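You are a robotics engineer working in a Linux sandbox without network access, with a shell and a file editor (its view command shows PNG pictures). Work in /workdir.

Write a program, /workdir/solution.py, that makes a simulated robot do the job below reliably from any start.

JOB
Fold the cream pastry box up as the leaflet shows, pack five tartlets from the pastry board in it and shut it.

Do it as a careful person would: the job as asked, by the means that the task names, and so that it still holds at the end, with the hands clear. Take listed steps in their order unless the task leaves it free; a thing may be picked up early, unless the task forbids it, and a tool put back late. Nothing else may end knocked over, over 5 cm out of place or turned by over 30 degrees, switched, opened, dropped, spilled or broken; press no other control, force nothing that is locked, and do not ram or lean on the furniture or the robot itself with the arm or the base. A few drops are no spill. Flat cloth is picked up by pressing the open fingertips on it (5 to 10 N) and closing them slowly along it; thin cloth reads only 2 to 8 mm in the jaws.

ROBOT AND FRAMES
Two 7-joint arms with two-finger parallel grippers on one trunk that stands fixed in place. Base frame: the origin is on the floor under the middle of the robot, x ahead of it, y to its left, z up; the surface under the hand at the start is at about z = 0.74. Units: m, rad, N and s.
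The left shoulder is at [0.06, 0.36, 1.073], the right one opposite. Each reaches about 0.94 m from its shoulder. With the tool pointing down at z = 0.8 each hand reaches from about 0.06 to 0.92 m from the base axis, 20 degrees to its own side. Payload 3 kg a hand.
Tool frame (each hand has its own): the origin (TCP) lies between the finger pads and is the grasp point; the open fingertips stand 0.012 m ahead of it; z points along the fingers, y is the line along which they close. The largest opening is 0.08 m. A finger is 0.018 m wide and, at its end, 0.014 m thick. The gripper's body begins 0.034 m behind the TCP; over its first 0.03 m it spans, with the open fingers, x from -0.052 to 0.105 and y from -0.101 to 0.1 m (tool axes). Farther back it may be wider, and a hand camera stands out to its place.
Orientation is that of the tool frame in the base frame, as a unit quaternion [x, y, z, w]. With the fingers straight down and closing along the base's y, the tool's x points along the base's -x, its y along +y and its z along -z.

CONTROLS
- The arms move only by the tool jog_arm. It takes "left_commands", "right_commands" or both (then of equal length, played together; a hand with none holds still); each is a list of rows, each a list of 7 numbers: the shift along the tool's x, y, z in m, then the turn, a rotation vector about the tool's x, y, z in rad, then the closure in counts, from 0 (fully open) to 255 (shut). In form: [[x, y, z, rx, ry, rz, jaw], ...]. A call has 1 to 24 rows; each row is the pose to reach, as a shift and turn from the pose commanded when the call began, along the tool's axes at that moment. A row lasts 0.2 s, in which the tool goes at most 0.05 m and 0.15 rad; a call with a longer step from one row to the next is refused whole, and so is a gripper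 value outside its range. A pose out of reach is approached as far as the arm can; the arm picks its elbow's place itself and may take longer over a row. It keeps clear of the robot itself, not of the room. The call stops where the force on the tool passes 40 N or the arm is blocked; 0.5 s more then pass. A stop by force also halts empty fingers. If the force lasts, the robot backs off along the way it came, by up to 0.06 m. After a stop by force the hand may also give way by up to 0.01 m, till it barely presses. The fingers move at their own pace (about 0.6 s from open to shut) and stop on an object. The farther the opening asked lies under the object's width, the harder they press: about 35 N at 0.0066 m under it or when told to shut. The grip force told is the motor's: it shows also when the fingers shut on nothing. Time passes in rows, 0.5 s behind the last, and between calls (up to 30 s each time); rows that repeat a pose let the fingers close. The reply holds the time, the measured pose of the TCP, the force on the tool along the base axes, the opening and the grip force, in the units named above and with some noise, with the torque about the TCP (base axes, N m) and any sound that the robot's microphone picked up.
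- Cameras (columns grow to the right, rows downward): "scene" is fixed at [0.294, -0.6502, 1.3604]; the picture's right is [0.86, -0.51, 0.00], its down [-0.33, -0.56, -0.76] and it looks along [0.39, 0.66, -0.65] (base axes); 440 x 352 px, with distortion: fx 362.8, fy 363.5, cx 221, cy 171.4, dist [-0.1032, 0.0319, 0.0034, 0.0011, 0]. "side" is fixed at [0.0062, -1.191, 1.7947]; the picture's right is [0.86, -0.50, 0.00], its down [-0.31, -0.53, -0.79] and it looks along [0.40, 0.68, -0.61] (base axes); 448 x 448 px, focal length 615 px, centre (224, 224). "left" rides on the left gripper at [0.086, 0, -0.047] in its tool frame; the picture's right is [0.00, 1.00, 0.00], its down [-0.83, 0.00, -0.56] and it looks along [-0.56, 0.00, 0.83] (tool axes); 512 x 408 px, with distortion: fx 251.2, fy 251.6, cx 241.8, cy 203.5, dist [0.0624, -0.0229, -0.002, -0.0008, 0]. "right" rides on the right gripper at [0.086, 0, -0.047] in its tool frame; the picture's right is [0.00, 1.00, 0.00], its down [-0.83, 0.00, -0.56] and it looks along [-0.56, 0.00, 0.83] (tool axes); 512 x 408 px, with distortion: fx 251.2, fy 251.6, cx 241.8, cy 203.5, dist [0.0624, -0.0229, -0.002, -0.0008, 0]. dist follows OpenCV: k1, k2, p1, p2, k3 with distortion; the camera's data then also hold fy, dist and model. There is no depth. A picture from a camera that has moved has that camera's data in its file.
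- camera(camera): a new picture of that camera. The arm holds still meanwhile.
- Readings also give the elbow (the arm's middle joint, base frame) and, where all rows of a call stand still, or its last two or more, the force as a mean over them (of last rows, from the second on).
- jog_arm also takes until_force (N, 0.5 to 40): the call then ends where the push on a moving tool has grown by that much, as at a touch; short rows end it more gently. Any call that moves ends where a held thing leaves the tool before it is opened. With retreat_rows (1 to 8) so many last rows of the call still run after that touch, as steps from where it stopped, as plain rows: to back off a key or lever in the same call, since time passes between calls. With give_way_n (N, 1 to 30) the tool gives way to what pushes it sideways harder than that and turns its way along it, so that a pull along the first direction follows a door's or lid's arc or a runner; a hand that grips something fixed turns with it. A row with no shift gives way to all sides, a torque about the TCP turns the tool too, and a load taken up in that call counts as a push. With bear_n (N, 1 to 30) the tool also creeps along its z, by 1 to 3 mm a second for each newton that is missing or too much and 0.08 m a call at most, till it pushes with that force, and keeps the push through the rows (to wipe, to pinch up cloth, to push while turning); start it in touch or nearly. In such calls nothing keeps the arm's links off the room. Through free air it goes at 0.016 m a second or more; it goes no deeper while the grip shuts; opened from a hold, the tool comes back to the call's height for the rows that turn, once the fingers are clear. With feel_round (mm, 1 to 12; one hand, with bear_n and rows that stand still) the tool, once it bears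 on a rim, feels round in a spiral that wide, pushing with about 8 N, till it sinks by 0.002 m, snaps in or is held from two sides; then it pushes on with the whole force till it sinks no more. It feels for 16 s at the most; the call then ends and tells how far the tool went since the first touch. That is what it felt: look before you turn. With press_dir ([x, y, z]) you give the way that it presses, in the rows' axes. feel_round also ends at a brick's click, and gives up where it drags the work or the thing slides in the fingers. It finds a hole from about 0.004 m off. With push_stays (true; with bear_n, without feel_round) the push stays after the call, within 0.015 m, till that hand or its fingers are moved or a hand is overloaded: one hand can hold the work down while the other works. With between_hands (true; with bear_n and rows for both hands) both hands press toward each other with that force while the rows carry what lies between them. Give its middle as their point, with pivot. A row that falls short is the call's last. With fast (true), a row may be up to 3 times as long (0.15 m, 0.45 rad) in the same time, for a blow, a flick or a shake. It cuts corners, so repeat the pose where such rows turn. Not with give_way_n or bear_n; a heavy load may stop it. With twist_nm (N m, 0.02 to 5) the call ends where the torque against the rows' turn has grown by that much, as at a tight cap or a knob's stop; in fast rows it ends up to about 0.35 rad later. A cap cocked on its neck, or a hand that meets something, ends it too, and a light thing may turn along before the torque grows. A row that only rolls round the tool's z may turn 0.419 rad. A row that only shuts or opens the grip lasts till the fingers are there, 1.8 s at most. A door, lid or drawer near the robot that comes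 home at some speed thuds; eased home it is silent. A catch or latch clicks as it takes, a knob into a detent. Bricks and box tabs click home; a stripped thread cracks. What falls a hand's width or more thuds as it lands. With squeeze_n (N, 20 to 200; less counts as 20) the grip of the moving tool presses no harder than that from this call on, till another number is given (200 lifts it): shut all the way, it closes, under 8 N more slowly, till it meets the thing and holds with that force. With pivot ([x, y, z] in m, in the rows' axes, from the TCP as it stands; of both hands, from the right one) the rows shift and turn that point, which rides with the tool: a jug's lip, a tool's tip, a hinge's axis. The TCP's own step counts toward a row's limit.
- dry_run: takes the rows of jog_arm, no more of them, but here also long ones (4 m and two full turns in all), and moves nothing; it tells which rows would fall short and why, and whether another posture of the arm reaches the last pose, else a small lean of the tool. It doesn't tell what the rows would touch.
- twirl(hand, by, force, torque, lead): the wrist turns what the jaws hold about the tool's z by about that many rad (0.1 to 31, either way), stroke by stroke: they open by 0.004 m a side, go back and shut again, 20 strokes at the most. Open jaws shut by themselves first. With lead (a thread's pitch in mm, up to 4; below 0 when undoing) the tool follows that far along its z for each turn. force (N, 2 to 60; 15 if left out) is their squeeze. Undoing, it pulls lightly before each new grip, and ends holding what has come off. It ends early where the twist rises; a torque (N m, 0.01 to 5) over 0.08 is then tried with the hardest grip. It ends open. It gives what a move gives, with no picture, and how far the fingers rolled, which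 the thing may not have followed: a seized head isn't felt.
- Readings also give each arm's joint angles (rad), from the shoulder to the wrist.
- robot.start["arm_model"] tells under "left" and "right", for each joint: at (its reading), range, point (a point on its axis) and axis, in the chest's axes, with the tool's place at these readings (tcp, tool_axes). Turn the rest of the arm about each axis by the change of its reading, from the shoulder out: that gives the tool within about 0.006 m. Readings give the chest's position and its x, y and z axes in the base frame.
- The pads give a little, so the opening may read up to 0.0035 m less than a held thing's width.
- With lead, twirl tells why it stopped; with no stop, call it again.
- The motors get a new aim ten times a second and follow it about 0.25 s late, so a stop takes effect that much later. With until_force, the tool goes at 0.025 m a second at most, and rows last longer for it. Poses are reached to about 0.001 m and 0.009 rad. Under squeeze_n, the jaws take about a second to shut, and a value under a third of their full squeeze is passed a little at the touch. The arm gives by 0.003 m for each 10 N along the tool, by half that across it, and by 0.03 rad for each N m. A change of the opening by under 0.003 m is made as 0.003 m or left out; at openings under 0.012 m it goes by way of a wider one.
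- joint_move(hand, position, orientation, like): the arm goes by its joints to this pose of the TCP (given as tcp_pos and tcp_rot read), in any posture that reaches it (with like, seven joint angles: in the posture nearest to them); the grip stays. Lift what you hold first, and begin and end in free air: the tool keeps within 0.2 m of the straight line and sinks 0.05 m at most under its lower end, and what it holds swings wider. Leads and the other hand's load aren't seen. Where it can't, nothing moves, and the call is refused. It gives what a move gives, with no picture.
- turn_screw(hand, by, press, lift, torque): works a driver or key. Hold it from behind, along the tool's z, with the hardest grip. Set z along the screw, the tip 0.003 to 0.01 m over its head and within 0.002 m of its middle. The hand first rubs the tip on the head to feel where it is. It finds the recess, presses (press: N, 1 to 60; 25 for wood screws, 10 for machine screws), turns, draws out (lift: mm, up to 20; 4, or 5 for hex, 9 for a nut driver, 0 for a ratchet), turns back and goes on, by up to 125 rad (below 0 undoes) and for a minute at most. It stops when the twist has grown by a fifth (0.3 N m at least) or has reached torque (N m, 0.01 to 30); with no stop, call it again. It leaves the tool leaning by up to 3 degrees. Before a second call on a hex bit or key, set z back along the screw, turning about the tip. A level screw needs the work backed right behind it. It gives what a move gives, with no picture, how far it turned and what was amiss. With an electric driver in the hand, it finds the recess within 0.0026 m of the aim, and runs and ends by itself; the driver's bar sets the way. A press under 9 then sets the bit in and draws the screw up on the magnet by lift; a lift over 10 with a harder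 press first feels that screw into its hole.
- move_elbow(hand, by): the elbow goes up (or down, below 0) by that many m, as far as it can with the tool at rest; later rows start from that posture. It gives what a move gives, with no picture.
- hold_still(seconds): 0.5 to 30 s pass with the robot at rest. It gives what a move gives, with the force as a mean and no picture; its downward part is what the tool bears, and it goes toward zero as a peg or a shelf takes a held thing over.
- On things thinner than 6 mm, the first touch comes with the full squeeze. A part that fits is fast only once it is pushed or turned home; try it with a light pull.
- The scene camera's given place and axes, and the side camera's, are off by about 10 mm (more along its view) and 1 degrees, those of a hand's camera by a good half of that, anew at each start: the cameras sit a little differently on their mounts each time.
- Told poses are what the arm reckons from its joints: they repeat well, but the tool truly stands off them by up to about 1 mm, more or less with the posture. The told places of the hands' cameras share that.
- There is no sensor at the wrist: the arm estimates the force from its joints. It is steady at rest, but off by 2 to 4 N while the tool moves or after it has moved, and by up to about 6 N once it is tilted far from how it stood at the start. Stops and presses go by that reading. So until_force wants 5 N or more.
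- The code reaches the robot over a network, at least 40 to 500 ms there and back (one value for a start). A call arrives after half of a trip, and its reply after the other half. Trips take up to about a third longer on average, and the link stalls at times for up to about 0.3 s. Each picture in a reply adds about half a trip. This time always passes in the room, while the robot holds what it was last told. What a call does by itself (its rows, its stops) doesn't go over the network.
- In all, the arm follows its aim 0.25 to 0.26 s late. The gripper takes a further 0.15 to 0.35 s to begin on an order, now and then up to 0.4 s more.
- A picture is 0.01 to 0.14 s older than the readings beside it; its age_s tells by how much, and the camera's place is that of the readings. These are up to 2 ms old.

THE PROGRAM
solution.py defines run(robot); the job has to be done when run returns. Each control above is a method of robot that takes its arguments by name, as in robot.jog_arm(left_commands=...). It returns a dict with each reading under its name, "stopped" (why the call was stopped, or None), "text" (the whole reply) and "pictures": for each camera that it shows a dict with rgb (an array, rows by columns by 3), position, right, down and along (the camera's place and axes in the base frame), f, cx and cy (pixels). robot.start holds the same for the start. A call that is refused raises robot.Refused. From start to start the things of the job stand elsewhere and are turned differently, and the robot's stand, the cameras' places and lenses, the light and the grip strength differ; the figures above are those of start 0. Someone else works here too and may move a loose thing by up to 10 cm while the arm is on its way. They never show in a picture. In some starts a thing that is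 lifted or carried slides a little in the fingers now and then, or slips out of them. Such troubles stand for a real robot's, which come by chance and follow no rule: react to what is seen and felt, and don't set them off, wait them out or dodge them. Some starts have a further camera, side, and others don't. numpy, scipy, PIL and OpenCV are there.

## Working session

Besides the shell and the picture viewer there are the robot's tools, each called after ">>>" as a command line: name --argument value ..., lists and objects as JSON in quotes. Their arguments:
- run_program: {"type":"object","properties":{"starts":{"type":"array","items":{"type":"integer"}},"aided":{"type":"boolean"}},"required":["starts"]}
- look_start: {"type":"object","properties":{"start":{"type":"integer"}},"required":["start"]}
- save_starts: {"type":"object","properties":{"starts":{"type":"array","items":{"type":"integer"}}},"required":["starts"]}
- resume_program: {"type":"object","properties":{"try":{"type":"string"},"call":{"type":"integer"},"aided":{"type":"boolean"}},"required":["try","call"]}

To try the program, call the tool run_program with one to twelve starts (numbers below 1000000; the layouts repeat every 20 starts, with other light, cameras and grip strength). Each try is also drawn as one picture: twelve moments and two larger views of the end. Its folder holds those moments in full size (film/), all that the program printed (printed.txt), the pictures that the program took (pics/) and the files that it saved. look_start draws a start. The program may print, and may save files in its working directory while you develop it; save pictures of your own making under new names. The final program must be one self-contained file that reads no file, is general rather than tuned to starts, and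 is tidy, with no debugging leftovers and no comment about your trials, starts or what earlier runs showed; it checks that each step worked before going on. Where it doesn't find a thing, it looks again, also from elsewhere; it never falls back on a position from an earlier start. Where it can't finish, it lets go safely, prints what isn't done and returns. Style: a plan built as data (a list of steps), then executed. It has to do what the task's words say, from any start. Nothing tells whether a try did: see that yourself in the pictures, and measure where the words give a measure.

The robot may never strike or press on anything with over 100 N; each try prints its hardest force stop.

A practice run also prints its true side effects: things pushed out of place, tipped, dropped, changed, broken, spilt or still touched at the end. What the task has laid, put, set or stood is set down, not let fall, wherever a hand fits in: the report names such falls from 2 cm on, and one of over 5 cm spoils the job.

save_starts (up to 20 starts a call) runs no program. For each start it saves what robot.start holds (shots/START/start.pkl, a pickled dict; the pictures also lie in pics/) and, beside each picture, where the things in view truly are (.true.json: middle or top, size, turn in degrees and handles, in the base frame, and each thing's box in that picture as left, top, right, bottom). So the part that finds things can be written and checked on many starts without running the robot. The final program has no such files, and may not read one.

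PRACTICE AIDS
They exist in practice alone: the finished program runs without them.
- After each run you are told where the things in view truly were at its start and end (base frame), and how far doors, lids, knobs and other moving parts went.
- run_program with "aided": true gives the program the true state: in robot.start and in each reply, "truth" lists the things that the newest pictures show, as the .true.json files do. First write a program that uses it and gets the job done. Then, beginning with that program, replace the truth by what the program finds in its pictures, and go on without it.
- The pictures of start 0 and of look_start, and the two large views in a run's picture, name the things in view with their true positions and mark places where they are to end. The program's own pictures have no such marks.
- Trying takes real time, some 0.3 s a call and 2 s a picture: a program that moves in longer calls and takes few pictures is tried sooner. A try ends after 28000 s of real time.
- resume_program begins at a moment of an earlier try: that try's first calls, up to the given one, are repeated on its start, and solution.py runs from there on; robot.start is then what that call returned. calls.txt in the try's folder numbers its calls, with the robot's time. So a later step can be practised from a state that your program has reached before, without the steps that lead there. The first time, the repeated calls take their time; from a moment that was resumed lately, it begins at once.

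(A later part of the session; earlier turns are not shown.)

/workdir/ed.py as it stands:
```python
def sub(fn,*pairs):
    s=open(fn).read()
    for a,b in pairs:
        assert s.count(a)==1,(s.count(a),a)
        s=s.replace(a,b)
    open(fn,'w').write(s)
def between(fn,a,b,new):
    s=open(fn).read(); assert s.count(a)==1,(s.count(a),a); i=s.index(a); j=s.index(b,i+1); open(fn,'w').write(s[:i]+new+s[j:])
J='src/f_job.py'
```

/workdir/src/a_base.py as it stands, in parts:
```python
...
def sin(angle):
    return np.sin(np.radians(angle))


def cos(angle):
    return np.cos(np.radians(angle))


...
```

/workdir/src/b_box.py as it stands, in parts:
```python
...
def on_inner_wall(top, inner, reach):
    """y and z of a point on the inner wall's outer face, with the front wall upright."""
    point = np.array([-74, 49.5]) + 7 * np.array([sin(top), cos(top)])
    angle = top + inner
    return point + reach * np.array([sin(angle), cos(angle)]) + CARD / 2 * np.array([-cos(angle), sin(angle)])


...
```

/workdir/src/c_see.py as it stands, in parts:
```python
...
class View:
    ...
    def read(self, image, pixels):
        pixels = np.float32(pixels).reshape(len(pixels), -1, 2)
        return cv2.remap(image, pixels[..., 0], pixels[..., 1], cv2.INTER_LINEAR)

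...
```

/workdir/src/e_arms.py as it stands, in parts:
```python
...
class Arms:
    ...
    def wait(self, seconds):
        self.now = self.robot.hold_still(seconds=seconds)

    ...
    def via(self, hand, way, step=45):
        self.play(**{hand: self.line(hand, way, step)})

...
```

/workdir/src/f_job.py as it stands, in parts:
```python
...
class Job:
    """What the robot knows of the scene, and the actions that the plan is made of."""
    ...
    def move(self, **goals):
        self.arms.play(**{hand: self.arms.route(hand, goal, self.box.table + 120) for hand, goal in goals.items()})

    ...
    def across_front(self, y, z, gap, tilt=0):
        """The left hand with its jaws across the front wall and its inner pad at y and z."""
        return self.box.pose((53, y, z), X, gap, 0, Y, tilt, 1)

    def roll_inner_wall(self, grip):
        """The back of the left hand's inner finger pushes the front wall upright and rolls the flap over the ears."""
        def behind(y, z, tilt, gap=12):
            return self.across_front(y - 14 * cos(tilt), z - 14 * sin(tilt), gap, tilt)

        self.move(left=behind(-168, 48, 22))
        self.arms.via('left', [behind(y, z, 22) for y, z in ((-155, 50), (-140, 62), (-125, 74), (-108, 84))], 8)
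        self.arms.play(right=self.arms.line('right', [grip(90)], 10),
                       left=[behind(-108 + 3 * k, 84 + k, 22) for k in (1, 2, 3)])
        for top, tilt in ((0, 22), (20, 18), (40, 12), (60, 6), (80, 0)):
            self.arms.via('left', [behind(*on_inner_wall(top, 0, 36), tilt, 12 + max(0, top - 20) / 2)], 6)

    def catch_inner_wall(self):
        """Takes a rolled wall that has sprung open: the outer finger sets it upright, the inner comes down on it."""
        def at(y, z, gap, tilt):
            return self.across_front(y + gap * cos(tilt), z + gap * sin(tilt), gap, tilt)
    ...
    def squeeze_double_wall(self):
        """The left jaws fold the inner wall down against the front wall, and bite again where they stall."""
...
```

```bash
cd /workdir && cat > tmp/x_sprung.py <<'E'
_sq = Job.squeeze_double_wall
def sq(self):
    if self.attempt: return _sq(self)
    def through(*points):
        for point in points:
            self.arms.via('left', [self.across_front(*point)] * 2, 4)
    for inner in (10, 25, 40, 55):
        y, z = on_inner_wall(90, inner, 36) - (6 if inner < 20 else 0, 0)
        self.arms.via('left', [self.across_front(y, z, y + 76.5)] * 2, 5)
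    through((-49, 12, 27), (-52, 8, 24), (-57, 8, 19))
    self.arms.wait(5)
    through((-56, 10, 29))
    self.arms.via('left', [self.across_front(-56, 80, 29)], 20)
Job.squeeze_double_wall = sq
E
time N=e X=tmp/x_sprung.py python3 mt.py 13 14 tmp/a13.pkl T=2 2>&1 | tail -48 | cut -c1-250
```

```text
#50 269s through:2 l e[-1.4  3.1 -0.6] F[-3  8 -2] g31.1/35.0 | {R.pada|left side 37, R.padb|left side 33, L.pada|front wall 31, L.body|wall top 34, L.body|inner wall 9, L.padb|inner wall 60}
#51 270s through:2 l e[-1.3  3.   0. ] F[-3  8  0] g31.1/35.0 | {R.pada|left side 37, R.padb|left side 33, L.pada|front wall 31, L.body|wall top 38, L.body|inner wall 10, L.padb|inner wall 61}
#52 271s through:2 l e[-1.4  3.  -1. ] F[-4  7 -2] g31.1/35.0 | {R.pada|left side 36, R.padb|left side 33, L.pada|front wall 32, L.body|wall top 35, L.body|inner wall 9, L.padb|inner wall 60}
#53 272s through:2 l e[-1.3  2.9 -0.6] F[-3  7 -2] g31.1/35.0 | {R.pada|left side 37, R.padb|left side 33, L.pada|front wall 32, L.body|wall top 34, L.body|inner wall 9, L.padb|inner wall 60}
#54 273s through:2 l e[-1.2  2.9 -0.6] F[-3  7 -2] g31.1/35.0 |(521 -105 178 t1) {R.pada|left side 37, R.padb|left side 33, L.pada|front wall 32, L.body|wall top 34, L.body|inner wall 9, L.padb|inner wall 60}
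#55 274s through:2 l e[-1.2  2.9  0. ] F[-3  7  0] g31.1/35.0 | {R.pada|left side 36, R.padb|left side 33, L.pada|front wall 31, L.body|wall top 38, L.body|inner wall 10, L.padb|inner wall 61}
#56 275s through:2 l e[-1.3  2.8 -1. ] F[-3  7 -2] g31.1/35.0 | {R.pada|left side 36, R.padb|left side 33, L.pada|front wall 32, L.body|wall top 35, L.body|inner wall 9, L.padb|inner wall 60}
#57 276s through:2 l e[-1.1  2.8 -0.6] F[-3  7 -2] g31.1/35.0 | {R.pada|left side 36, R.padb|left side 33, L.pada|front wall 32, L.body|wall top 34, L.body|inner wall 9, L.padb|inner wall 60}
#58 276s through:2 l e[-1.1  2.8 -0.6] F[-3  7 -2] g31.1/35.0 |(522 -105 178 t1) {R.pada|left side 37, R.padb|left side 33, L.pada|front wall 33, L.body|wall top 35, L.body|inner wall 9, L.padb|inner wall 60}
#59 277s through:2 l e[-1.1  2.8  0. ] F[-3  7  0] g31.1/35.0 | {R.pada|left side 36, R.padb|left side 33, L.pada|front wall 31, L.body|wall top 37, L.body|inner wall 9, L.padb|inner wall 60}
#60 278s through:2 l e[-1.2  2.7 -1. ] F[-3  7 -2] g31.1/35.0 |(521 -105 178 t1) {R.pada|left side 36, R.padb|left side 33, L.pada|front wall 32, L.body|wall top 35, L.body|inner wall 9, L.padb|inner wall 60}
#61 279s through:2 l e[-1.   2.7 -0.6] F[-3  7 -2] g31.0/35.0 |(522 -105 178 t1) {R.pada|left side 36, R.padb|left side 33, L.pada|front wall 32, L.body|wall top 34, L.body|inner wall 9, L.padb|inner wall 60}
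#62 280s through:2 l e[-1.   2.7 -0.6] F[-3  7 -2] g31.0/35.0 | {R.pada|left side 36, R.padb|left side 33, L.pada|front wall 33, L.body|wall top 34, L.body|inner wall 9, L.padb|inner wall 59}
#63 281s through:2 l e[-1.   2.7  0. ] F[-2  7  0] g31.0/35.0 | WT=46 {R.pada|left side 36, R.padb|left side 33, L.pada|front wall 32, L.body|wall top 37, L.body|inner wall 9, L.padb|inner wall 60}
#64 282s through:2 l e[-1.1  2.6 -1. ] F[-3  7 -2] g31.0/35.0 | {R.pada|left side 36, R.padb|left side 33, L.pada|front wall 32, L.body|wall top 36, L.body|inner wall 9, L.padb|inner wall 60}
#65 283s through:2 l e[-1.   2.6 -0.6] F[-2  6 -1] g31.0/35.0 | {R.pada|left side 36, R.padb|left side 33, L.pada|front wall 32, L.body|wall top 34, L.body|inner wall 9, L.padb|inner wall 60}
#66 284s through:2 l e[-0.9  2.6 -0.6] F[-2  6 -2] g31.0/35.0 | {R.pada|left side 36, R.padb|left side 33, L.pada|front wall 32, L.body|wall top 34, L.body|inner wall 9, L.padb|inner wall 59}
#67 284s through:2 l e[-0.9  2.6  0. ] F[-2  6  0] g31.0/35.0 | {R.pada|left side 36, R.padb|left side 33, L.pada|front wall 32, L.body|wall top 37, L.body|inner wall 9, L.padb|inner wall 60}
#68 285s through:2 l e[-1.   2.5 -0.9] F[-3  6 -2] g31.0/35.0 | {R.pada|left side 36, R.padb|left side 34, L.pada|front wall 32, L.body|wall top 34, L.body|inner wall 9, L.padb|inner wall 59}
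#69 286s through:2 l e[-0.9  2.5 -0.6] F[-2  6 -1] g31.0/35.0 | {R.pada|left side 36, R.padb|left side 33, L.pada|front wall 32, L.body|wall top 34, L.body|inner wall 9, L.padb|inner wall 59}
#70 287s through:2 l e[-0.9  2.5 -0.6] F[-2  6 -2] g31.0/35.0 | {R.pada|left side 36, R.padb|left side 33, L.pada|front wall 32, L.body|wall top 34, L.body|inner wall 9, L.padb|inner wall 59}
#71 288s through:2 l e[-0.8  2.5  0. ] F[-2  6  0] g31.0/35.0 | {R.pada|left side 36, R.padb|left side 33, L.pada|front wall 32, L.body|wall top 37, L.body|inner wall 9, L.padb|inner wall 59}
#72 289s through:2 l e[-0.9  2.4 -0.9] F[-2  6 -2] g31.0/35.0 |(522 -105 178 t2) {R.pada|left side 36, R.padb|left side 34, L.pada|front wall 32, L.body|wall top 35, L.body|inner wall 9, L.padb|inner wall 59}
#73 290s through:2 l e[-0.7  2.4  0. ] F[-2  6  0] g31.0/35.0 |(522 -105 178 t1) {R.pada|left side 36, R.padb|left side 33, L.pada|front wall 32, L.body|wall top 37, L.body|inner wall 9, L.padb|inner wall 59}
#74 291s through:2 l e[-0.7  2.4  0.9] F[-2  6  2] g31.0/35.0 |(522 -105 178 t2) IW=104 {R.pada|left side 36, R.padb|left side 34, L.pada|front wall 32, L.body|wall top 39, L.body|inner wall 9, L.padb|inner wall 59}
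#75 292s through:2 l e[-0.7  2.4  0.9] F[-2  6  2] g31.0/35.0 | {R.pada|left side 36, R.padb|left side 34, L.pada|front wall 32, L.body|wall top 40, L.body|inner wall 8, L.padb|inner wall 59}
#76 293s through:2 l e[-0.9  2.3 -0.5] F[-2  6 -1] g33.2/10.5 |(522 -104 178 t1) WT=55 IW=93 {R.pada|left side 36, R.padb|left side 33, L.pada|front wall 14, L.body|wall top 13, L.body|inner wall 1, L.padb|inner wall 21}
#77 294s squeeze_double_wall:16 l e[-3.   4.4 -5.9] F[ -7  11 -15] g41.8/32.1 |(518 -95 179 t17) FS=92 FW=81 WT=47 IW=87 BW=10 lid=5 FW=7 {R.pada|left side 40, R.padb|left side 34, L.pada|front wall 25, L.body|wall top 28, L.padb|inner wall 54, L.bod
#78 296s fold_front:26 r |(522 -102 178 t2) FBE=71 FW=86 WT=54 IW=95 BW=-1 lid=-1 FW=-0 {R.pada|left side 13, R.padb|left side 4, L.pada|front wall 26, L.body|wall top 21, L.body|inner wall 7, L.padb|inner wall 56, R.fingera|left back ear 5, R.body|l
#79 299s carry_out:14 l r |(517 -121 178) NS=78 FS=78 FBE=87 FW=50 WT=45 IW=60 {R.fingera|left back ear 1, L.pada|front wall 11, L.padb|inner wall 17}
!! raise the front wall and roll the inner wall over: the front wall rests at 50 degrees, the wall top + inner wall rests at 105 degrees
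raise the front wall and roll the inner wall over: the front wall rests at 50 degrees, the wall top + inner wall rests at 105 degrees
-- 13 FAILED attempts=2 NS=78 FS=78 FW=50 WT=45 IW=60
== 14 press the tabs into their slots (after call 79)
#80 300s press_tabs:5 l | NS=82 FS=82 NFE=93 FFE=93 FW=47 WT=50 IW=67 {L.pada|inner wall 4, L.padb|inner wall 4}
#81 302s press_tabs:6 l e[-0.   1.  10.4] F[ 0  3 26] | NS=89 FS=89 NFE=104 FFE=104 IW=75 {L.pada|inner wall 13, L.padb|inner wall 13, L.fingera|inner wall 0}
#82 304s press_tabs:7 l | NS=78 FS=78 NFE=90 FFE=90 FW=50 WT=45 IW=60 {L.pada|inner wall 7, L.padb|inner wall 7}
#83 305s carry_out:14 l r |
!! press the tabs into their slots: the front wall rests at 50 degrees, the wall top + inner wall rests at 105 degrees
press the tabs into their slots: the front wall rests at 50 degrees, the wall top + inner wall rests at 105 degrees
#84 307s carry_out:7 l r |
#85 308s press_tabs:5 l | NS=82 FS=82 NFE=93 FFE=93 FW=47 WT=50 IW=67 {L.pada|inner wall 4, L.padb|inner wall 4}
#86 310s press_tabs:6 l e[-0.   1.  11.3] F[ 0  3 28] | NS=89 FS=89 NFE=105 FFE=105 IW=76 {L.pada|inner wall 13, L.padb|inner wall 13, L.fingera|inner wall 1, L.fingerb|inner wall 1}
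#87 312s press_tabs:7 l | NS=78 FS=78 NFE=90 FFE=90 FW=50 WT=45 IW=60 {L.pada|inner wall 8, L.padb|inner wall 8}
#88 313s carry_out:14 l r |
!! press the tabs into their slots: the front wall rests at 50 degrees, the wall top + inner wall rests at 105 degrees
press the tabs into their slots: the front wall rests at 50 degrees, the wall top + inner wall rests at 105 degrees
-- 14 FAILED attempts=2 NS=78 FS=78 FW=50 WT=45 IW=60
real	0m21.670s
user	0m21.704s
sys	0m0.080s
```

```bash
cd /workdir && N=e X=tmp/x_sprung.py python3 mt.py 13 13 tmp/a13.pkl T=2 2>&1 > tmp/o.txt; grep -n "" tmp/o.txt | sed -n 30,52p | sed 's/R.pad[ab]|left side [0-9]*,\? \?//g' | cut -c1-230
```

```text
30:#29 242s carry_out:14 l r |
31:!! raise the front wall and roll the inner wall over: the front wall rests at 50 degrees, the wall top + inner wall rests at 91 degrees
32:raise the front wall and roll the inner wall over: the front wall rests at 50 degrees, the wall top + inner wall rests at 91 degrees
33:#30 244s carry_out:7 l r |
34:#31 245s fold_front:8 r |
35:#32 247s fold_front:9 r g2.8/34.6 |(521 -110 179) {}
36:#33 248s fold_front:11 r g2.8/34.6 |(522 -110 179) FS=90 {}
37:#34 251s catch_inner_wall:5 l | {}
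38:#35 254s catch_inner_wall:6 l e[ 0.5 -1.7  0.4] F[ 1 -4  1] g80.3/0.8 |(522 -113 181) NFE=93 FW=73 {L.pada|front wall 9}
39:#36 255s catch_inner_wall:8 l e[ 0.5 -1.8  0.2] F[ 1 -4  1] g70.7/1.8 |(522 -114 181) {L.pada|front wall 4}
40:#37 256s catch_inner_wall:8 l e[ 0.6 -1.7 -0.1] g58.8/2.0 |(521 -114 181) {L.pada|front wall 5}
41:#38 257s catch_inner_wall:8 l e[ 0.2 -1.5 -0.3] g53.0/12.6 |(521 -113 181 t1) NS=83 FW=71 WT=54 IW=49 {L.pada|front wall 18, L.padb|inner wall 12}
42:#39 258s catch_inner_wall:8 l g51.8/24.5 |(521 -112 180 t2) NS=86 WT=51 IW=59 BW=2 {L.pada|front wall 27, L.padb|inner wall 26}
43:#40 259s squeeze_double_wall:8 l g51.0/29.5 |(521 -111 180 t3) NS=89 FW=75 IW=66 {L.pada|front wall 32, L.padb|inner wall 34}
44:#41 260s squeeze_double_wall:8 l g51.6/22.0 |(521 -112 180 t1) NFE=96 FW=78 WT=55 IW=60 {L.pada|front wall 24, L.padb|inner wall 21}
45:#42 261s squeeze_double_wall:8 l e[-0.  -2.4  4.8] F[ 0 -6 12] g50.5/31.2 |(521 -112 180) NFE=90 FW=75 WT=53 IW=69 BW=-0 {L.pada|front wall 35, L.padb|inner wall 33}
46:#43 262s squeeze_double_wall:8 l e[-0.   0.4 10. ] F[ 0  1 25] g49.6/35.0 | WT=48 IW=76 {L.pada|front wall 37, L.padb|inner wall 36, L.pada|wall top 2}
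47:#44 264s through:2 l e[-0.1  3.3 10.4] F[ 0  8 26] g42.3/35.0 |(521 -111 180) FW=81 WT=27 IW=104 {L.pada|front wall 34, L.pada|wall top 2, L.padb|inner wall 41}
48:#45 265s through:2 l e[-0.5  1.9  1.6] F[-1  5  4] g32.7/21.8 |(521 -109 179 t1) FW=86 WT=42 IW=106 {L.pada|front wall 26, L.padb|inner wall 45, L.body|wall top 2, L.body|inner wall 3}
49:#46 266s through:2 l e[-0.7  2.5  1.1] F[-2  6  3] g31.1/30.3 |(521 -108 179 t1) WT=45 {L.pada|front wall 34, L.body|wall top 21, L.body|inner wall 11, L.padb|inner wall 47}
50:#47 266s through:2 l e[-1.1  2.8  0.1] F[-3  7  0] g31.0/35.0 |(521 -107 179 t1) {L.pada|front wall 32, L.body|wall top 35, L.body|inner wall 11, L.padb|inner wall 60}
51:#48 267s through:2 l e[-1.3  3.  -0.6] F[-3  8 -2] g31.1/35.0 |(521 -106 178 t1) {L.pada|front wall 32, L.body|wall top 35, L.body|inner wall 10, L.padb|inner wall 60}
52:#49 268s through:2 l e[-1.3  3.1 -0.6] F[-3  8 -2] g31.1/35.0 | {L.pada|front wall 31, L.body|wall top 34, L.body|inner wall 9, L.padb|inner wall 61}
```

```bash
cd /workdir && python3 - <<'E'
from ed import *
between(J,"    def catch_inner_wall(self):","    def squeeze_double_wall(self):",'''    def catch_inner_wall(self):
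        """Takes a rolled wall that has sprung open: the outer finger sets it upright, the inner comes down on it."""
        def at(y, z, tilt):
            return self.across_front(y + 38 * cos(tilt), z + 38 * sin(tilt), 38, tilt)

        self.move(left=at(-150, 45, 40))
        self.arms.via('left', [at(-130, 32, 40), at(-100, 34, 40), at(-76, 38, 40)], 6)
        self.arms.via('left', [at(-75, 40, tilt) for tilt in range(35, -1, -5)], 6)

''')
E
N=e X=tmp/x_sprung.py python3 mt.py 13 14 tmp/a13.pkl T=2 2>&1 > tmp/o.txt; grep -n "" tmp/o.txt | sed -n 36,66p | sed 's/R.pad[ab]|left side [0-9]*,\? \?//g' | cut -c1-200
```

```text
36:#33 248s fold_front:11 r g2.8/34.6 |(522 -110 179) FS=90 {}
37:#34 252s catch_inner_wall:5 l | {}
38:#35 255s catch_inner_wall:6 l e[ 0.6 -2.   0.6] F[ 1 -5  1] g38.6/1.5 |(522 -114 181) NFE=98 FW=79 {L.fingerb|inner wall 0, L.padb|inner wall 1, L.pada|front wall 5}
39:#36 257s catch_inner_wall:7 l g38.3/0.7 |(522 -113 181) NS=89 NFE=92 FW=84 WT=68 IW=51 {L.pada|front wall 5, L.padb|inner wall 3}
40:#37 258s squeeze_double_wall:8 l g39.9/1.6 |(521 -112 180 t1) NS=87 NFE=89 WT=66 {L.pada|front wall 3, L.padb|inner wall 2}
41:#38 259s squeeze_double_wall:8 l e[-0.  -0.9  2.8] F[ 0 -2  7] g43.1/1.0 |(521 -112 180) WT=68 {L.pada|front wall 5, L.padb|inner wall 2}
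42:#39 260s squeeze_double_wall:8 l e[-0.  -0.6 10.5] F[ 0 -1 26] g39.4/3.4 | IW=55 {L.pada|front wall 25, L.padb|inner wall 4}
43:#40 262s squeeze_double_wall:8 l e[ 0.  -0.3 17. ] F[ 0 -1 43] g33.5/5.3 | NS=89 WT=71 IW=58 left FORCE 43 row 1 left FORCE 43 row 2 {L.pada|front wall 41, L.padb|inner wall 6}
44:#41 263s through:2 l e[ 0.  -0.4 25.7] F[ 0 -1 64] g30.1/7.7 |(521 -112 180 t1) IW=61 left FORCE 50 row 0 ..4.. left FORCE 50 row 0 left FORCE 64 row 3 {L.pada|front wall 61, L.padb|inner wall 8}
45:#42 264s through:2 l e[ 0.   0.2 29.7] F[ 0  0 74] g28.1/10.2 | IW=65 left FORCE 69 row 0 ..3.. left FORCE 69 row 0 left FORCE 74 row 2 {L.pada|front wall 71, L.padb|inner wall 11}
46:#43 265s through:2 l e[-0.1  1.4 29.8] F[ 0  4 75] g24.8/14.4 | IW=70 left FORCE 75 row 0 left FORCE 75 row 1 {L.pada|front wall 77, L.padb|inner wall 14}
47:#44 266s through:2 l e[-0.  2. 29.] F[ 0  5 72] g20.5/18.8 | FW=86 IW=77 left FORCE 73 row 0 left FORCE 73 row 1 {L.pada|front wall 88, L.padb|inner wall 18}
48:#45 267s through:2 l e[-0.   2.1 28.2] F[ 0  5 70] g16.1/20.3 | IW=87 left FORCE 71 row 0 left FORCE 71 row 1 {L.pada|front wall 99, L.padb|inner wall 20}
49:#46 268s through:2 l e[-0.   1.  28.4] F[ 0  2 71] g9.2/35.0 | FW=89 WT=72 IW=109 left FORCE 71 row 0 left FORCE 71 row 1 {L.pada|front wall 157, L.padb|inner wall 36}
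50:#47 268s through:2 l e[-0.1  0.9 28.4] F[ 0  2 71] g9.3/35.0 | WT=75 IW=107 left FORCE 71 row 0 left FORCE 71 row 1 {L.pada|front wall 107, L.padb|inner wall 36}
51:#48 269s through:2 l e[-0.   1.5 29.3] F[ 0  4 73] g12.4/10.9 | WT=79 IW=91 left FORCE 74 row 0 left FORCE 73 row 1 {L.pada|front wall 99, L.padb|inner wall 19}
52:#49 270s through:2 l e[-0.   1.7 30.3] F[ 0  4 76] g13.5/8.8 | IW=87 left FORCE 76 row 0 left FORCE 76 row 1 {L.pada|front wall 72, L.padb|inner wall 12}
53:#50 271s through:2 l e[-0.   2.1 30.2] F[ 0  5 76] g15.4/5.9 | FW=87 WT=77 IW=83 left FORCE 76 row 0 left FORCE 76 row 1 {L.pada|front wall 68, L.padb|inner wall 11}
54:#51 272s through:2 l e[-0.2  0.9  1.4] g29.5/1.2 |(521 -111 180) WT=79 IW=87 left FORCE 67 row 0 {L.pada|front wall 60, L.padb|inner wall 7}
55:#52 273s squeeze_double_wall:16 l |(522 -110 180 t1) NS=78 FW=50 WT=51 IW=55 {L.padb|inner wall 4, L.pada|front wall 5}
56:#53 275s fold_front:26 r |(520 -110 179) FS=78 {}
57:#54 278s carry_out:14 l r |
58:!! raise the front wall and roll the inner wall over: the front wall rests at 50 degrees, the wall top + inner wall rests at 107 degrees
59:raise the front wall and roll the inner wall over: the front wall rests at 50 degrees, the wall top + inner wall rests at 107 degrees
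60:-- 13 FAILED attempts=2 NS=78 FS=78 FW=50 WT=51 IW=55
61:== 14 press the tabs into their slots (after call 54)
62:#55 280s press_tabs:5 l | NS=82 FS=82 NFE=93 FFE=93 FW=49 WT=55 IW=60 {L.pada|inner wall 3, L.padb|inner wall 3}
63:#56 282s press_tabs:6 l e[ 0.   0.9 10.2] F[ 0  2 26] | NS=89 FS=89 NFE=103 FFE=103 IW=70 {L.pada|inner wall 12, L.padb|inner wall 12, L.fingera|inner wall 1, L.fingerb|inner wall 1}
64:#57 284s press_tabs:7 l | NS=78 FS=78 NFE=90 FFE=90 FW=50 WT=51 IW=55 {L.pada|inner wall 7, L.padb|inner wall 7}
65:#58 285s carry_out:14 l r |
66:!! press the tabs into their slots: the front wall rests at 50 degrees, the wall top + inner wall rests at 107 degrees
```

```bash
cd /workdir && python3 - <<'E'
from ed import *
between(J,"    def catch_inner_wall(self):","    def squeeze_double_wall(self):",'''    def catch_inner_wall(self):
        """Takes a rolled wall that has sprung open: the outer finger sets it upright, the inner comes down on it."""
        def at(y, z, tilt, gap=44):
            return self.across_front(y + gap * cos(tilt), z + gap * sin(tilt), gap, tilt)

        self.move(left=at(-150, 45, 38))
        self.arms.via('left', [at(-125, 25, 38), at(-95, 25, 38), at(-75, 27, 38)], 6)
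        self.arms.via('left', [at(-75, 22 + tilt / 8, tilt, 31 + tilt / 3) for tilt in range(35, -1, -5)], 4)

''')
sub(J,("""        for inner in (10, 25, 40, 55):
            y, z = on_inner_wall(90, inner, 36) - (6 if inner < 20 else 0, 0)
            self.arms.via('left', [self.across_front(y, z, y + 76.5)] * 2, 5)
        through((-49""","""        through((-49"""),("""tilt, 12 + max(0, top - 20) / 2)], 6)
""","""tilt, 12 + max(0, top - 20) / 2)], 6)
        for inner in (10, 25, 40, 55):
            y, z = on_inner_wall(90, inner, 36) - (6 if inner < 20 else 0, 0)
            self.arms.via('left', [self.across_front(y, z, y + 76.5)] * 2, 5)
"""))
s=open('tmp/x_sprung.py').read()
a=s.index("    for inner in"); b=s.index("    through((-49")
open('tmp/x_sprung.py','w').write(s[:a]+s[b:])
E
N=e X=tmp/x_sprung.py python3 mt.py 13 14 tmp/a13.pkl T=2 2>&1 > tmp/o.txt; grep -n "" tmp/o.txt | sed -n 36,62p | sed 's/R.pad[ab]|left side [0-9]*,\? \?//g' | cut -c1-200
```

```text
36:#33 248s fold_front:11 r g2.8/34.6 |(522 -110 179) FS=90 {}
37:#34 252s catch_inner_wall:5 l | {}
38:#35 255s catch_inner_wall:6 l e[ 0.7 -2.2  0.7] F[ 2 -5  2] g45.3/3.2 |(522 -114 181) NS=84 NFE=110 FW=75 WT=58 IW=46 {L.fingerb|inner wall 1, L.padb|inner wall 6, L.pada|front wall 6}
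39:#36 257s catch_inner_wall:7 l e[ 0.5  1.1 22.5] F[ 1  3 56] g39.5/21.1 | NS=92 FW=81 WT=45 IW=71 left FORCE 48 row 6 left FORCE 55 row 7 {L.pada|front wall 18, L.padb|inner wall 77, L.fingerb|inner
40:#37 258s through:2 l e[ 0.5  4.5 31.9] F[ 1 11 80] g38.3/28.2 | WT=41 IW=75 left FORCE 65 row 0 ..4.. left FORCE 65 row 0 left FORCE 81 row 3 {L.pada|front wall 26, L.fingerb|inner wall 4, L.padb|i
41:#38 260s through:2 l e[ 0.4  6.5 34.9] F[ 1 16 87] g36.7/31.7 |(522 -113 181) FW=84 WT=34 IW=83 left FORCE 85 row 0 ..3.. left FORCE 85 row 0 left FORCE 90 row 2 {L.pada|front wall 26, L.padb|inner
42:#39 260s through:2 l e[ 0.4  9.  34.3] F[ 1 23 86] g35.6/35.0 |(522 -113 180) NFE=108 WT=31 IW=87 left FORCE 90 row 0 left FORCE 89 row 1 {L.pada|front wall 22, L.padb|inner wall 94}
43:#40 261s through:2 l e[ 0.4 10.8 32.8] F[ 1 27 82] g34.7/35.0 | IW=90 left FORCE 87 row 0 left FORCE 87 row 1 {L.pada|front wall 21, L.padb|inner wall 95}
44:#41 262s through:2 l e[ 0.3 11.9 31.2] F[ 1 30 78] g33.8/35.0 |(521 -113 180) NFE=106 FW=86 WT=28 IW=92 left FORCE 85 row 0 left FORCE 84 row 1 {L.pada|front wall 18, L.padb|inner wall 91}
45:#42 263s through:2 l e[ 0.3 12.2 30.4] F[ 1 31 76] g32.6/35.0 | WT=26 IW=96 left FORCE 84 row 0 left FORCE 83 row 1 {L.pada|front wall 18, L.padb|inner wall 89}
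46:#43 264s through:2 l e[ 0.3 12.1 29.2] F[ 1 30 73] g31.3/35.0 |(521 -112 180) NFE=103 FW=88 WT=24 IW=101 left FORCE 81 row 0 left FORCE 81 row 1 {L.pada|front wall 23, L.padb|inner wall 84, L.pada|
47:#44 265s through:2 l e[ 0.3 12.  28.4] F[ 1 30 71] g29.5/35.0 | FW=90 WT=21 IW=107 left FORCE 81 row 0 left FORCE 80 row 1 {L.pada|front wall 36, L.padb|inner wall 76, L.pada|wall top 0}
48:#45 266s through:2 l e[ 0.3 10.9 23.9] F[ 1 27 60] g27.5/35.0 | NFE=99 WT=24 IW=110 left FORCE 71 row 0 left FORCE 70 row 1 {L.pada|front wall 22, L.padb|inner wall 73}
49:#46 267s through:2 l e[-0.   0.7 13.2] F[ 0  2 33] g9.2/35.0 |(521 -111 180) NS=89 NFE=90 WT=77 IW=104 left FORCE 64 row 0 {L.pada|front wall 35, L.padb|inner wall 63}
50:#47 268s through:2 l e[-0.   0.7 12.3] F[ 0  2 31] g9.2/35.0 | WT=80 IW=101 {L.pada|front wall 35, L.padb|inner wall 38}
51:#48 269s through:2 l e[-0.1 -0.2  3.1] F[ 0 -1  8] g9.7/4.2 |(521 -110 179) {L.pada|front wall 17, L.padb|inner wall 18}
52:#49 270s through:2 l e[-0.1  0.3  2.2] F[0 1 6] g11.2/3.0 | WT=77 {L.pada|front wall 3, L.padb|inner wall 4}
53:#50 270s through:2 l g13.9/2.3 |(522 -110 179) IW=98 {L.pada|front wall 1, L.padb|inner wall 4}
54:#51 271s through:2 l g29.5/1.3 |(522 -109 179) FW=88 WT=72 IW=91 {L.padb|inner wall 3}
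55:#52 273s squeeze_double_wall:13 l |(522 -109 180 t1) NS=78 FW=50 WT=42 IW=59 {L.padb|inner wall 4, L.pada|front wall 4}
56:#53 274s fold_front:26 r |(520 -110 179) FS=78 {}
57:#54 278s carry_out:14 l r |
58:!! raise the front wall and roll the inner wall over: the front wall rests at 50 degrees, the wall top + inner wall rests at 102 degrees
59:raise the front wall and roll the inner wall over: the front wall rests at 50 degrees, the wall top + inner wall rests at 102 degrees
60:-- 13 FAILED attempts=2 NS=78 FS=78 FW=50 WT=42 IW=59
61:== 14 press the tabs into their slots (after call 54)
62:#55 279s press_tabs:5 l | NS=82 FS=82 NFE=93 FFE=93 FW=46 WT=48 IW=68 {L.pada|inner wall 1, L.fingerb|inner wall 0, L.padb|inner wall 1, L.fingera|inner wall 0}
```

```bash
cd /workdir && cat > tmp/x_c.py <<'E'
exec(open('tmp/x_sprung.py').read())
Yo,Zo,G=map(float,os.environ['P'].split(','))
def catch(self):
    def at(y, z, tilt, gap=G):
        return self.across_front(y + gap * cos(tilt), z + gap * sin(tilt), gap, tilt)
    self.move(left=at(-150, 45, 40))
    self.arms.via('left', [at(-130, 32, 40), at(-100, 34, 40), at(Yo, Zo, 40)], 6)
    self.arms.via('left', [at(Yo, Zo, tilt) for tilt in range(35, 19, -5)], 6)
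    self.arms.via('left', [at(Yo, Zo, tilt) for tilt in range(15, -1, -5)], 6)
    self.arms.via('left', [at(Yo-1, 30, 0, 33)], 4)
    self.arms.via('left', [at(Yo-3, 21, 0, 29)], 4)
Job.catch_inner_wall=catch
E
for p in -70,40,38 -68,40,34; do echo $p; P=$p N=e X=tmp/x_c.py python3 mt.py 13 13 tmp/a13.pkl T=2 2>&1 > tmp/o.txt; grep -n "" tmp/o.txt | sed -n 38,56p | sed 's/R.pad[ab]|left side [0-9]*,\? \?//g' | cut -c1-170; tail -1 tmp/o.txt; done
```

```text
-70,40,38
38:#35 256s catch:4 l e[ 0.9 -2.2 -0. ] F[ 2 -6  0] g38.8/2.1 |(522 -115 181) NS=80 NFE=103 FW=85 WT=50 {L.fingerb|inner wall 0, L.padb|inner wall 1, L.pada|front wall 6}
39:#36 257s catch:5 l e[ 0.7 -1.8  0.1] F[ 2 -5  0] g38.7/1.7 |(521 -114 181) NS=85 NFE=106 WT=55 IW=43 {L.pada|front wall 6, L.padb|inner wall 2}
40:#37 258s catch:6 l g38.5/1.3 | NS=87 NFE=92 FW=88 WT=66 IW=50 {L.pada|front wall 3, L.padb|inner wall 2}
41:#38 259s catch:7 l e[ 0.4 -1.5  8.4] F[ 1 -4 21] g34.3/3.3 | NFE=90 FW=86 WT=71 IW=54 {L.pada|front wall 21, L.padb|inner wall 3}
42:#39 260s catch:8 l e[ 0.4 -0.2 17. ] F[ 1  0 42] g30.9/4.8 |(521 -114 181 t1) IW=58 left FORCE 43 row 2 {L.pada|front wall 43, L.padb|inner wall 6}
43:#40 262s through:2 l e[-0.1  0.9  2.2] F[0 2 5] g27.5/1.1 |(521 -112 180) NS=90 FW=88 WT=90 IW=67 left FORCE 50 row 0 ..4.. left FORCE 50 row 0 left FORCE 47 row 3 {L.
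44:#41 263s through:2 l e[-0.3  1.1  2. ] F[-1  3  5] g24.6/1.6 |(521 -111 180) WT=91 IW=69 {L.pada|front wall 2, L.padb|inner wall 5}
45:#42 264s through:2 l e[-0.5  1.1  1.5] F[-1  3  4] g21.1/5.3 |(521 -110 180) IW=75 {L.pada|front wall 5, L.padb|inner wall 8}
46:#43 264s through:2 l g17.0/10.1 | WT=83 IW=88 {L.pada|front wall 13, L.padb|inner wall 13}
47:#44 265s through:2 l g11.4/8.5 | WT=78 IW=100 {L.pada|front wall 14, L.padb|inner wall 14}
48:#45 266s through:2 l g8.9/35.0 | IW=102 {L.pada|front wall 35, L.padb|inner wall 36}
49:#46 267s through:2 l g8.9/35.0 | WT=81 IW=100 {L.pada|front wall 35, L.padb|inner wall 37}
50:#47 268s through:2 l g9.9/4.6 | WT=84 IW=96 {L.pada|front wall 17, L.padb|inner wall 17}
51:#48 269s through:2 l g10.6/1.5 | {L.pada|front wall 1, L.padb|inner wall 2}
52:#49 270s through:2 l |(522 -110 179) {}
53:#50 271s through:2 l | {}
54:#51 272s squeeze_double_wall:13 l | {}
55:#52 274s fold_front:26 r | {}
56:#53 277s carry_out:14 l r |
-- 13 ok attempts=2 NS=89 FS=89 FW=89 WT=85 IW=95
-68,40,34
38:#35 256s catch:4 l e[ 1.  -2.4 -0. ] F[ 3 -6  0] g34.9/2.3 |(522 -115 181) NS=81 NFE=105 FW=86 WT=50 {L.fingerb|inner wall 0, L.padb|inner wall 2, L.pada|front wall 6}
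39:#36 257s catch:5 l e[ 0.7 -2.   0.2] F[ 2 -5  0] g34.7/1.9 |(521 -115 181) NS=86 NFE=107 FW=88 WT=56 IW=43 {L.pada|front wall 6, L.padb|inner wall 2}
40:#37 258s catch:6 l e[ 0.4 -1.4  0.6] g34.6/1.5 | NFE=94 WT=67 IW=50 {L.pada|front wall 3, L.padb|inner wall 2}
41:#38 259s catch:7 l e[ 0.4 -1.6  8.5] F[ 1 -4 21] g34.1/2.7 | NS=87 NFE=92 WT=70 IW=53 {L.pada|front wall 20, L.padb|inner wall 3}
42:#39 260s catch:8 l e[ 0.5 -1.2 17. ] F[ 1 -3 43] g31.0/5.0 | NFE=89 FW=85 WT=73 IW=57 left FORCE 43 row 2 {L.pada|front wall 43, L.padb|inner wall 5}
43:#40 262s through:2 l e[-0.1  0.9  2.3] F[0 2 6] g27.5/1.1 |(521 -112 180) NS=90 FW=88 WT=90 IW=67 left FORCE 50 row 0 ..4.. left FORCE 50 row 0 left FORCE 65 row 3 {L.
44:#41 263s through:2 l e[-0.3  1.1  2. ] F[-1  3  5] g24.6/1.5 |(521 -111 180) IW=69 {L.padb|inner wall 5}
45:#42 264s through:2 l e[-0.6  1.2  1.5] F[-1  3  4] g21.1/5.3 |(521 -110 180) IW=75 {L.pada|front wall 5, L.padb|inner wall 8}
46:#43 264s through:2 l g17.0/10.0 | WT=83 IW=88 {L.pada|front wall 13, L.padb|inner wall 13}
47:#44 265s through:2 l g11.4/8.5 | WT=78 IW=100 {L.pada|front wall 14, L.padb|inner wall 14}
48:#45 266s through:2 l g8.9/35.0 | IW=102 {L.pada|front wall 35, L.padb|inner wall 35}
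49:#46 267s through:2 l g9.0/35.0 | WT=81 IW=100 {L.pada|front wall 35, L.padb|inner wall 35}
50:#47 268s through:2 l g9.8/4.6 | WT=84 IW=96 {L.pada|front wall 17, L.padb|inner wall 17}
51:#48 269s through:2 l g10.6/1.5 | IW=95 {L.pada|front wall 1, L.padb|inner wall 2}
52:#49 270s through:2 l |(522 -110 179) {}
53:#50 271s through:2 l | {}
54:#51 272s squeeze_double_wall:13 l | {}
55:#52 274s fold_front:26 r | {}
56:#53 277s carry_out:14 l r |
-- 13 ok attempts=2 NS=89 FS=89 FW=89 WT=85 IW=95
```

```bash
cd /workdir && python3 - <<'E'
from ed import *
between(J,"    def catch_inner_wall(self):","    def squeeze_double_wall(self):",'''    def catch_inner_wall(self):
        """Takes a rolled wall that has sprung open: the outer finger sets it upright, the inner comes down on it."""
        def at(y, z, tilt):
            return self.across_front(y + 38 * cos(tilt), z + 38 * sin(tilt), 38, tilt)

        self.move(left=at(-150, 45, 40))
        self.arms.via('left', [at(-130, 32, 40), at(-100, 34, 40)] + [at(-70, 40, tilt) for tilt in range(40, -1, -5)], 6)
        self.arms.via('left', [self.across_front(-34, 37, 46), self.across_front(-41, 28, 39),
                               self.across_front(-45, 21, 33)], 4)

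''')
E
N=e X=tmp/x_sprung.py python3 mt.py 13 14 tmp/a13.pkl T=2 2>&1 > tmp/o.txt; grep -n "" tmp/o.txt | sed -n 38,66p | sed 's/R.pad[ab]|left side [0-9]*,\? \?//g' | cut -c1-170
```

```text
38:#35 257s catch_inner_wall:6 l g38.5/1.3 |(521 -114 181) NS=87 NFE=93 FW=88 WT=66 IW=50 {L.fingerb|inner wall 0, L.padb|inner wall 2, L.pada|front wall 6}
39:#36 259s catch_inner_wall:7 l e[-0.1  0.4  1.9] F[0 1 5] |(521 -110 180) NS=89 NFE=90 WT=82 IW=61 {L.pada|front wall 5, L.padb|inner wall 5}
40:#37 260s through:2 l e[0.  0.3 2.4] F[0 1 6] g27.8/2.1 | WT=88 IW=66 {L.pada|front wall 7, L.padb|inner wall 5}
41:#38 261s through:2 l e[0.  0.6 2.3] F[0 2 6] g24.9/2.3 | WT=91 IW=69 {L.pada|front wall 5, L.padb|inner wall 5}
42:#39 262s through:2 l e[-0.2  1.   1.7] F[0 3 4] g21.1/5.4 | IW=75 {L.pada|front wall 5, L.padb|inner wall 7}
43:#40 263s through:2 l g17.0/10.0 |(521 -110 179) WT=83 IW=88 {L.pada|front wall 13, L.padb|inner wall 13}
44:#41 264s through:2 l g11.6/8.9 |(521 -110 180) WT=78 IW=99 {L.pada|front wall 15, L.padb|inner wall 14}
45:#42 265s through:2 l g8.9/35.0 | IW=102 {L.pada|front wall 35, L.padb|inner wall 36}
46:#43 266s through:2 l g9.0/35.0 | WT=81 {L.pada|front wall 36, L.padb|inner wall 35}
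47:#44 267s through:2 l g9.9/4.8 |(522 -110 180) WT=84 IW=96 {L.pada|front wall 18, L.padb|inner wall 17}
48:#45 268s through:2 l g10.6/1.5 | IW=95 {L.pada|front wall 1, L.padb|inner wall 2}
49:#46 269s through:2 l | {}
50:#47 270s through:2 l | {}
51:#48 271s squeeze_double_wall:13 l | {}
52:#49 272s fold_front:26 r | {}
53:#50 276s carry_out:14 l r |
54:-- 13 ok attempts=2 NS=89 FS=89 FW=89 WT=85 IW=95
55:== 14 press the tabs into their slots (after call 50)
56:#51 277s press_tabs:5 l |
57:#52 279s press_tabs:6 l e[0.  0.  8.9] F[ 0  0 22] | WT=92 IW=88 {L.fingera|wall top 12, L.fingerb|wall top 12, L.pada|wall top 1, L.padb|wall top 1}
58:#53 281s press_tabs:7 l | WT=86 IW=94 {L.fingera|wall top 5, L.fingerb|wall top 5}
59:#54 282s carry_out:14 l r |
60:-- 14 ok attempts=1 NS=90 FS=90 FW=89 WT=85 IW=95
```

```bash
cd /workdir && cat v7.py; cat vt.py | head -60; for s in 68 55 46 59; do grep -A200 "== 26" runs/058_start$s/log.txt | grep "look\|!!\|END" | cut -c1-200; done
```

```text
exec(open('vt.py').read())
def short(n): return ''.join(w[0] for w in n.split()).upper() if ' ' in n else n
for run in sys.argv[1:]:
  R=records(run)
  for l in looks(run):
    if not l['changed'] or not l['views'] or not l['true']: continue
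    V=[view_of(R[n]) for n in l['views']]; T=Box(**l['true']); t=time.time()
    b=locate(V,Box(**l['guess']),l['changed'],122,25); s=support(V,b)
    print(run[4:],l['step'][:24],l['views'],np.round(diff(b,T),1),f'{s[0]/s[1]:.2f}/{s[0]:.0f}',*[f'{short(n)}={b.folds[n]:.0f}/{T.folds[n]:.0f}' for n in CREASES if n in l['changed'] or abs(b.folds[n]-T.folds[n])>5],f'{time.time()-t:.1f}s')
"""offline helpers for the vision tests"""
import json,glob,time,sys

for f in ('a_base','b_box','c_see','d_table'): exec(open(f'src/{f}.py').read())
from tools import load
np.set_printoptions(suppress=True,precision=2,linewidth=170)
FLAT={'':(0,0),'right side':(96.5,0),'left side':(-96.5,0),'back wall':(0,74),'front wall':(0,-74),'lid':(0,122),'wall top':(0,-122),'inner wall':(0,-129),'lid flap':(0,260),
 'right lid wing':(92,191),'left lid wing':(-92,191)}
def myname(n): return n.replace('cream pastry box','').strip().replace('right','near').replace('left','far').replace('lid wing','wing').replace('lid flap','flap')
def truebox(truth):
    parts={t['name'].replace('cream pastry box','').strip():t for t in truth if t['name'].startswith('cream')}
    P=[];Q=[]
    for n,q in list(FLAT.items())[:9]:
        if n not in parts: continue
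        p=parts[n].get('pivot',parts[n].get('centre'))
        if p[2]<0.7435: P.append(p[:2]);Q.append(q)
    P=np.array(P)*1000;Q=np.array(Q,float); yaw=parts['']['yaw'] if '' in parts else None
    if len(P)>3 or yaw is None:
        p=P-P.mean(0);q=Q-Q.mean(0); y=np.degrees(np.arctan2((q[:,0]*p[:,1]-q[:,1]*p[:,0]).sum(),(p*q).sum()))
        yaw=y if yaw is None else yaw+np.clip(wrap(y-yaw),-.5,.5)
    o=P.mean(0)-turn(Z,yaw)[:2,:2]@Q.mean(0); b=Box(*o,yaw%360,740.)
    for n,t in parts.items():
        if myname(n) in b.folds: b.folds[myname(n)]=t['now']
    return b
CAM=np.array([86,0,-47.]); CAMR=np.array([[0,1,0],[-0.828,0,-0.561],[-0.561,0,0.828]]).T
def own(pic,gap=80):
    C=np.column_stack([pic['right'],pic['down'],pic['along']]); R=C@CAMR.T
    return hand_balls(1000*np.array(pic['position'])-R@CAM,R,gap)
def draw(view,box,k=2,panels=NAMES):
    im=np.clip(view.rgb,0,255).astype(np.uint8); im[~view.clear]//=2
    im=cv2.resize(im,None,fx=k,fy=k,interpolation=cv2.INTER_CUBIC)
    e=Edges(view,box,panels).in_view()
    if len(e.panel):
        st=view.steps(e.pixels(),e.normal,np.array([-1,0,1])).max(1)/EDGE
        for p,s in zip(e.pixels(),st): cv2.circle(im,tuple(np.rint(((p+.5)*k-.5)*16).astype(int).tolist()),14,(0,255,0) if s>.7 else (255,255,0) if s>.35 else (255,0,0),-1,cv2.LINE_AA,4)
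    return im
def sheet(ims,cols=2,fn='tmp/a.png'):
    while len(ims)%cols: ims=ims+[ims[0]*0]
    cv2.imwrite(fn,np.vstack([np.hstack(ims[i:i+cols]) for i in range(0,len(ims),cols)])[...,::-1])
def diff(a,b): return np.array([a.x-b.x,a.y-b.y,wrap(a.yaw-b.yaw)])
def records(run):
    R=[json.loads(l) for l in open(f'runs/{run}/views.txt')]
    F=[f for f in sorted(glob.glob(f'runs/{run}/pics/*.png'),key=lambda f:int(f.split('/')[-1].split('_')[0])) if '/000_' not in f][-len(R):]
    for r,f in zip(R,F): r['file']=f; assert r['hand'] in f.split('/')[-1]
    return {r['n']:r for r in R}
EDGES={0:415,1:406,2:462,4:467,6:506,8:448,9:504,11:502,12:515,15:510,16:411,17:458,19:496}
def view_of(r):
    m=Mount(); m.error[:]=r['mount']; return View(load(r['file']),m,[(np.array(b[:3]),b[3]) for b in r['balls']],(r.get('edge') or EDGES[int(r['file'].split('start')[1].split('/')[0])%20],740))
def looks(run): return [json.loads(l) for l in open(f'runs/{run}/looks.txt')]
  look d=(-0.3 0.5 0.8) s=0.70/175 NFE=84/90 FFE=98/90 WT=100/86 BW=79/90 flap=46/52
  look d=(-1.5 1.3 0.8) s=0.81/339 NFE=84/90 FFE=101/90 NBE=84/89 FBE=84/89 WT=100/86 BW=92/87 lid=83/92 flap=52/87 NW=82/90
!! shut the lid: the lid rests at 83 degrees
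  look d=(-2.1 1.6 0.4) s=0.73/364 FFE=100/90 NBE=84/89 FBE=75/89 WT=100/86 BW=109/87 lid=71/92 flap=52/87 NW=79/90
  look d=(-0.9 0.2 1.2) s=0.85/127 NS=95/90 NBE=84/89 FBE=75/89 WT=100/89 BW=97/87 lid=65/93 flap=55/86 NW=79/90 FW=93/88
  look d=(-0.1 3.2 0.3) s=0.85/447 FBE=69/89 WT=103/89 BW=89/87 lid=90/93 flap=56/86 NW=80/90 FW=93/88
END 867.0 {'NS': 90, 'FS': 89, 'NFE': 90, 'FFE': 90, 'NBE': 89, 'FBE': 89, 'FW': 88, 'WT': 89, 'IW': 92, 'BW': 87, 'lid': 93, 'flap': 86, 'NW': 90}
  look d=(-1.8 -0.0 -0.2) s=0.71/158 NFE=106/90 FFE=81/90 NBE=97/92 WT=91/84
  look d=(-1.1 0.6 -0.1) s=0.85/308 NFE=103/90 FFE=81/90 WT=94/84 BW=89/87 lid=86/92 flap=49/87 NW=81/90
END 867.8 {'NS': 91, 'FS': 89, 'NFE': 90, 'FFE': 90, 'NBE': 90, 'FBE': 90, 'FW': 91, 'WT': 84, 'IW': 95, 'BW': 87, 'lid': 92, 'flap': 87, 'NW': 90}
  look d=(1.0 0.4 0.8) s=0.67/183 NFE=85/90 FFE=84/90 WT=98/86 flap=58/53 NW=84/90 FW=103/92
  look d=(-0.3 8.7 -0.0) s=0.77/395 FFE=79/90 FW=81/89 WT=101/86 BW=95/87 lid=85/93 flap=59/87 NW=78/89 FW=103/92
END 811.7 {'NS': 91, 'FS': 90, 'NFE': 90, 'FFE': 90, 'NBE': 90, 'FBE': 89, 'FW': 92, 'WT': 86, 'IW': 93, 'BW': 87, 'lid': 93, 'flap': 87, 'NW': 89}
  look d=(0.8 -0.4 -0.0) s=0.74/174 FS=96/90 NFE=83/90 FFE=110/90 WT=81/86 IW=108/93 lid=65/61
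  look d=(-0.9 -0.6 0.3) s=0.85/353 NFE=83/90 FFE=104/90 NBE=82/90 WT=82/86 IW=108/93 BW=87/87 lid=89/93 flap=48/87 NW=82/90
END 832.5 {'NS': 91, 'FS': 90, 'NFE': 90, 'FFE': 90, 'NBE': 90, 'FBE': 89, 'FW': 90, 'WT': 86, 'IW': 93, 'BW': 87, 'lid': 93, 'flap': 87, 'NW': 90}
```

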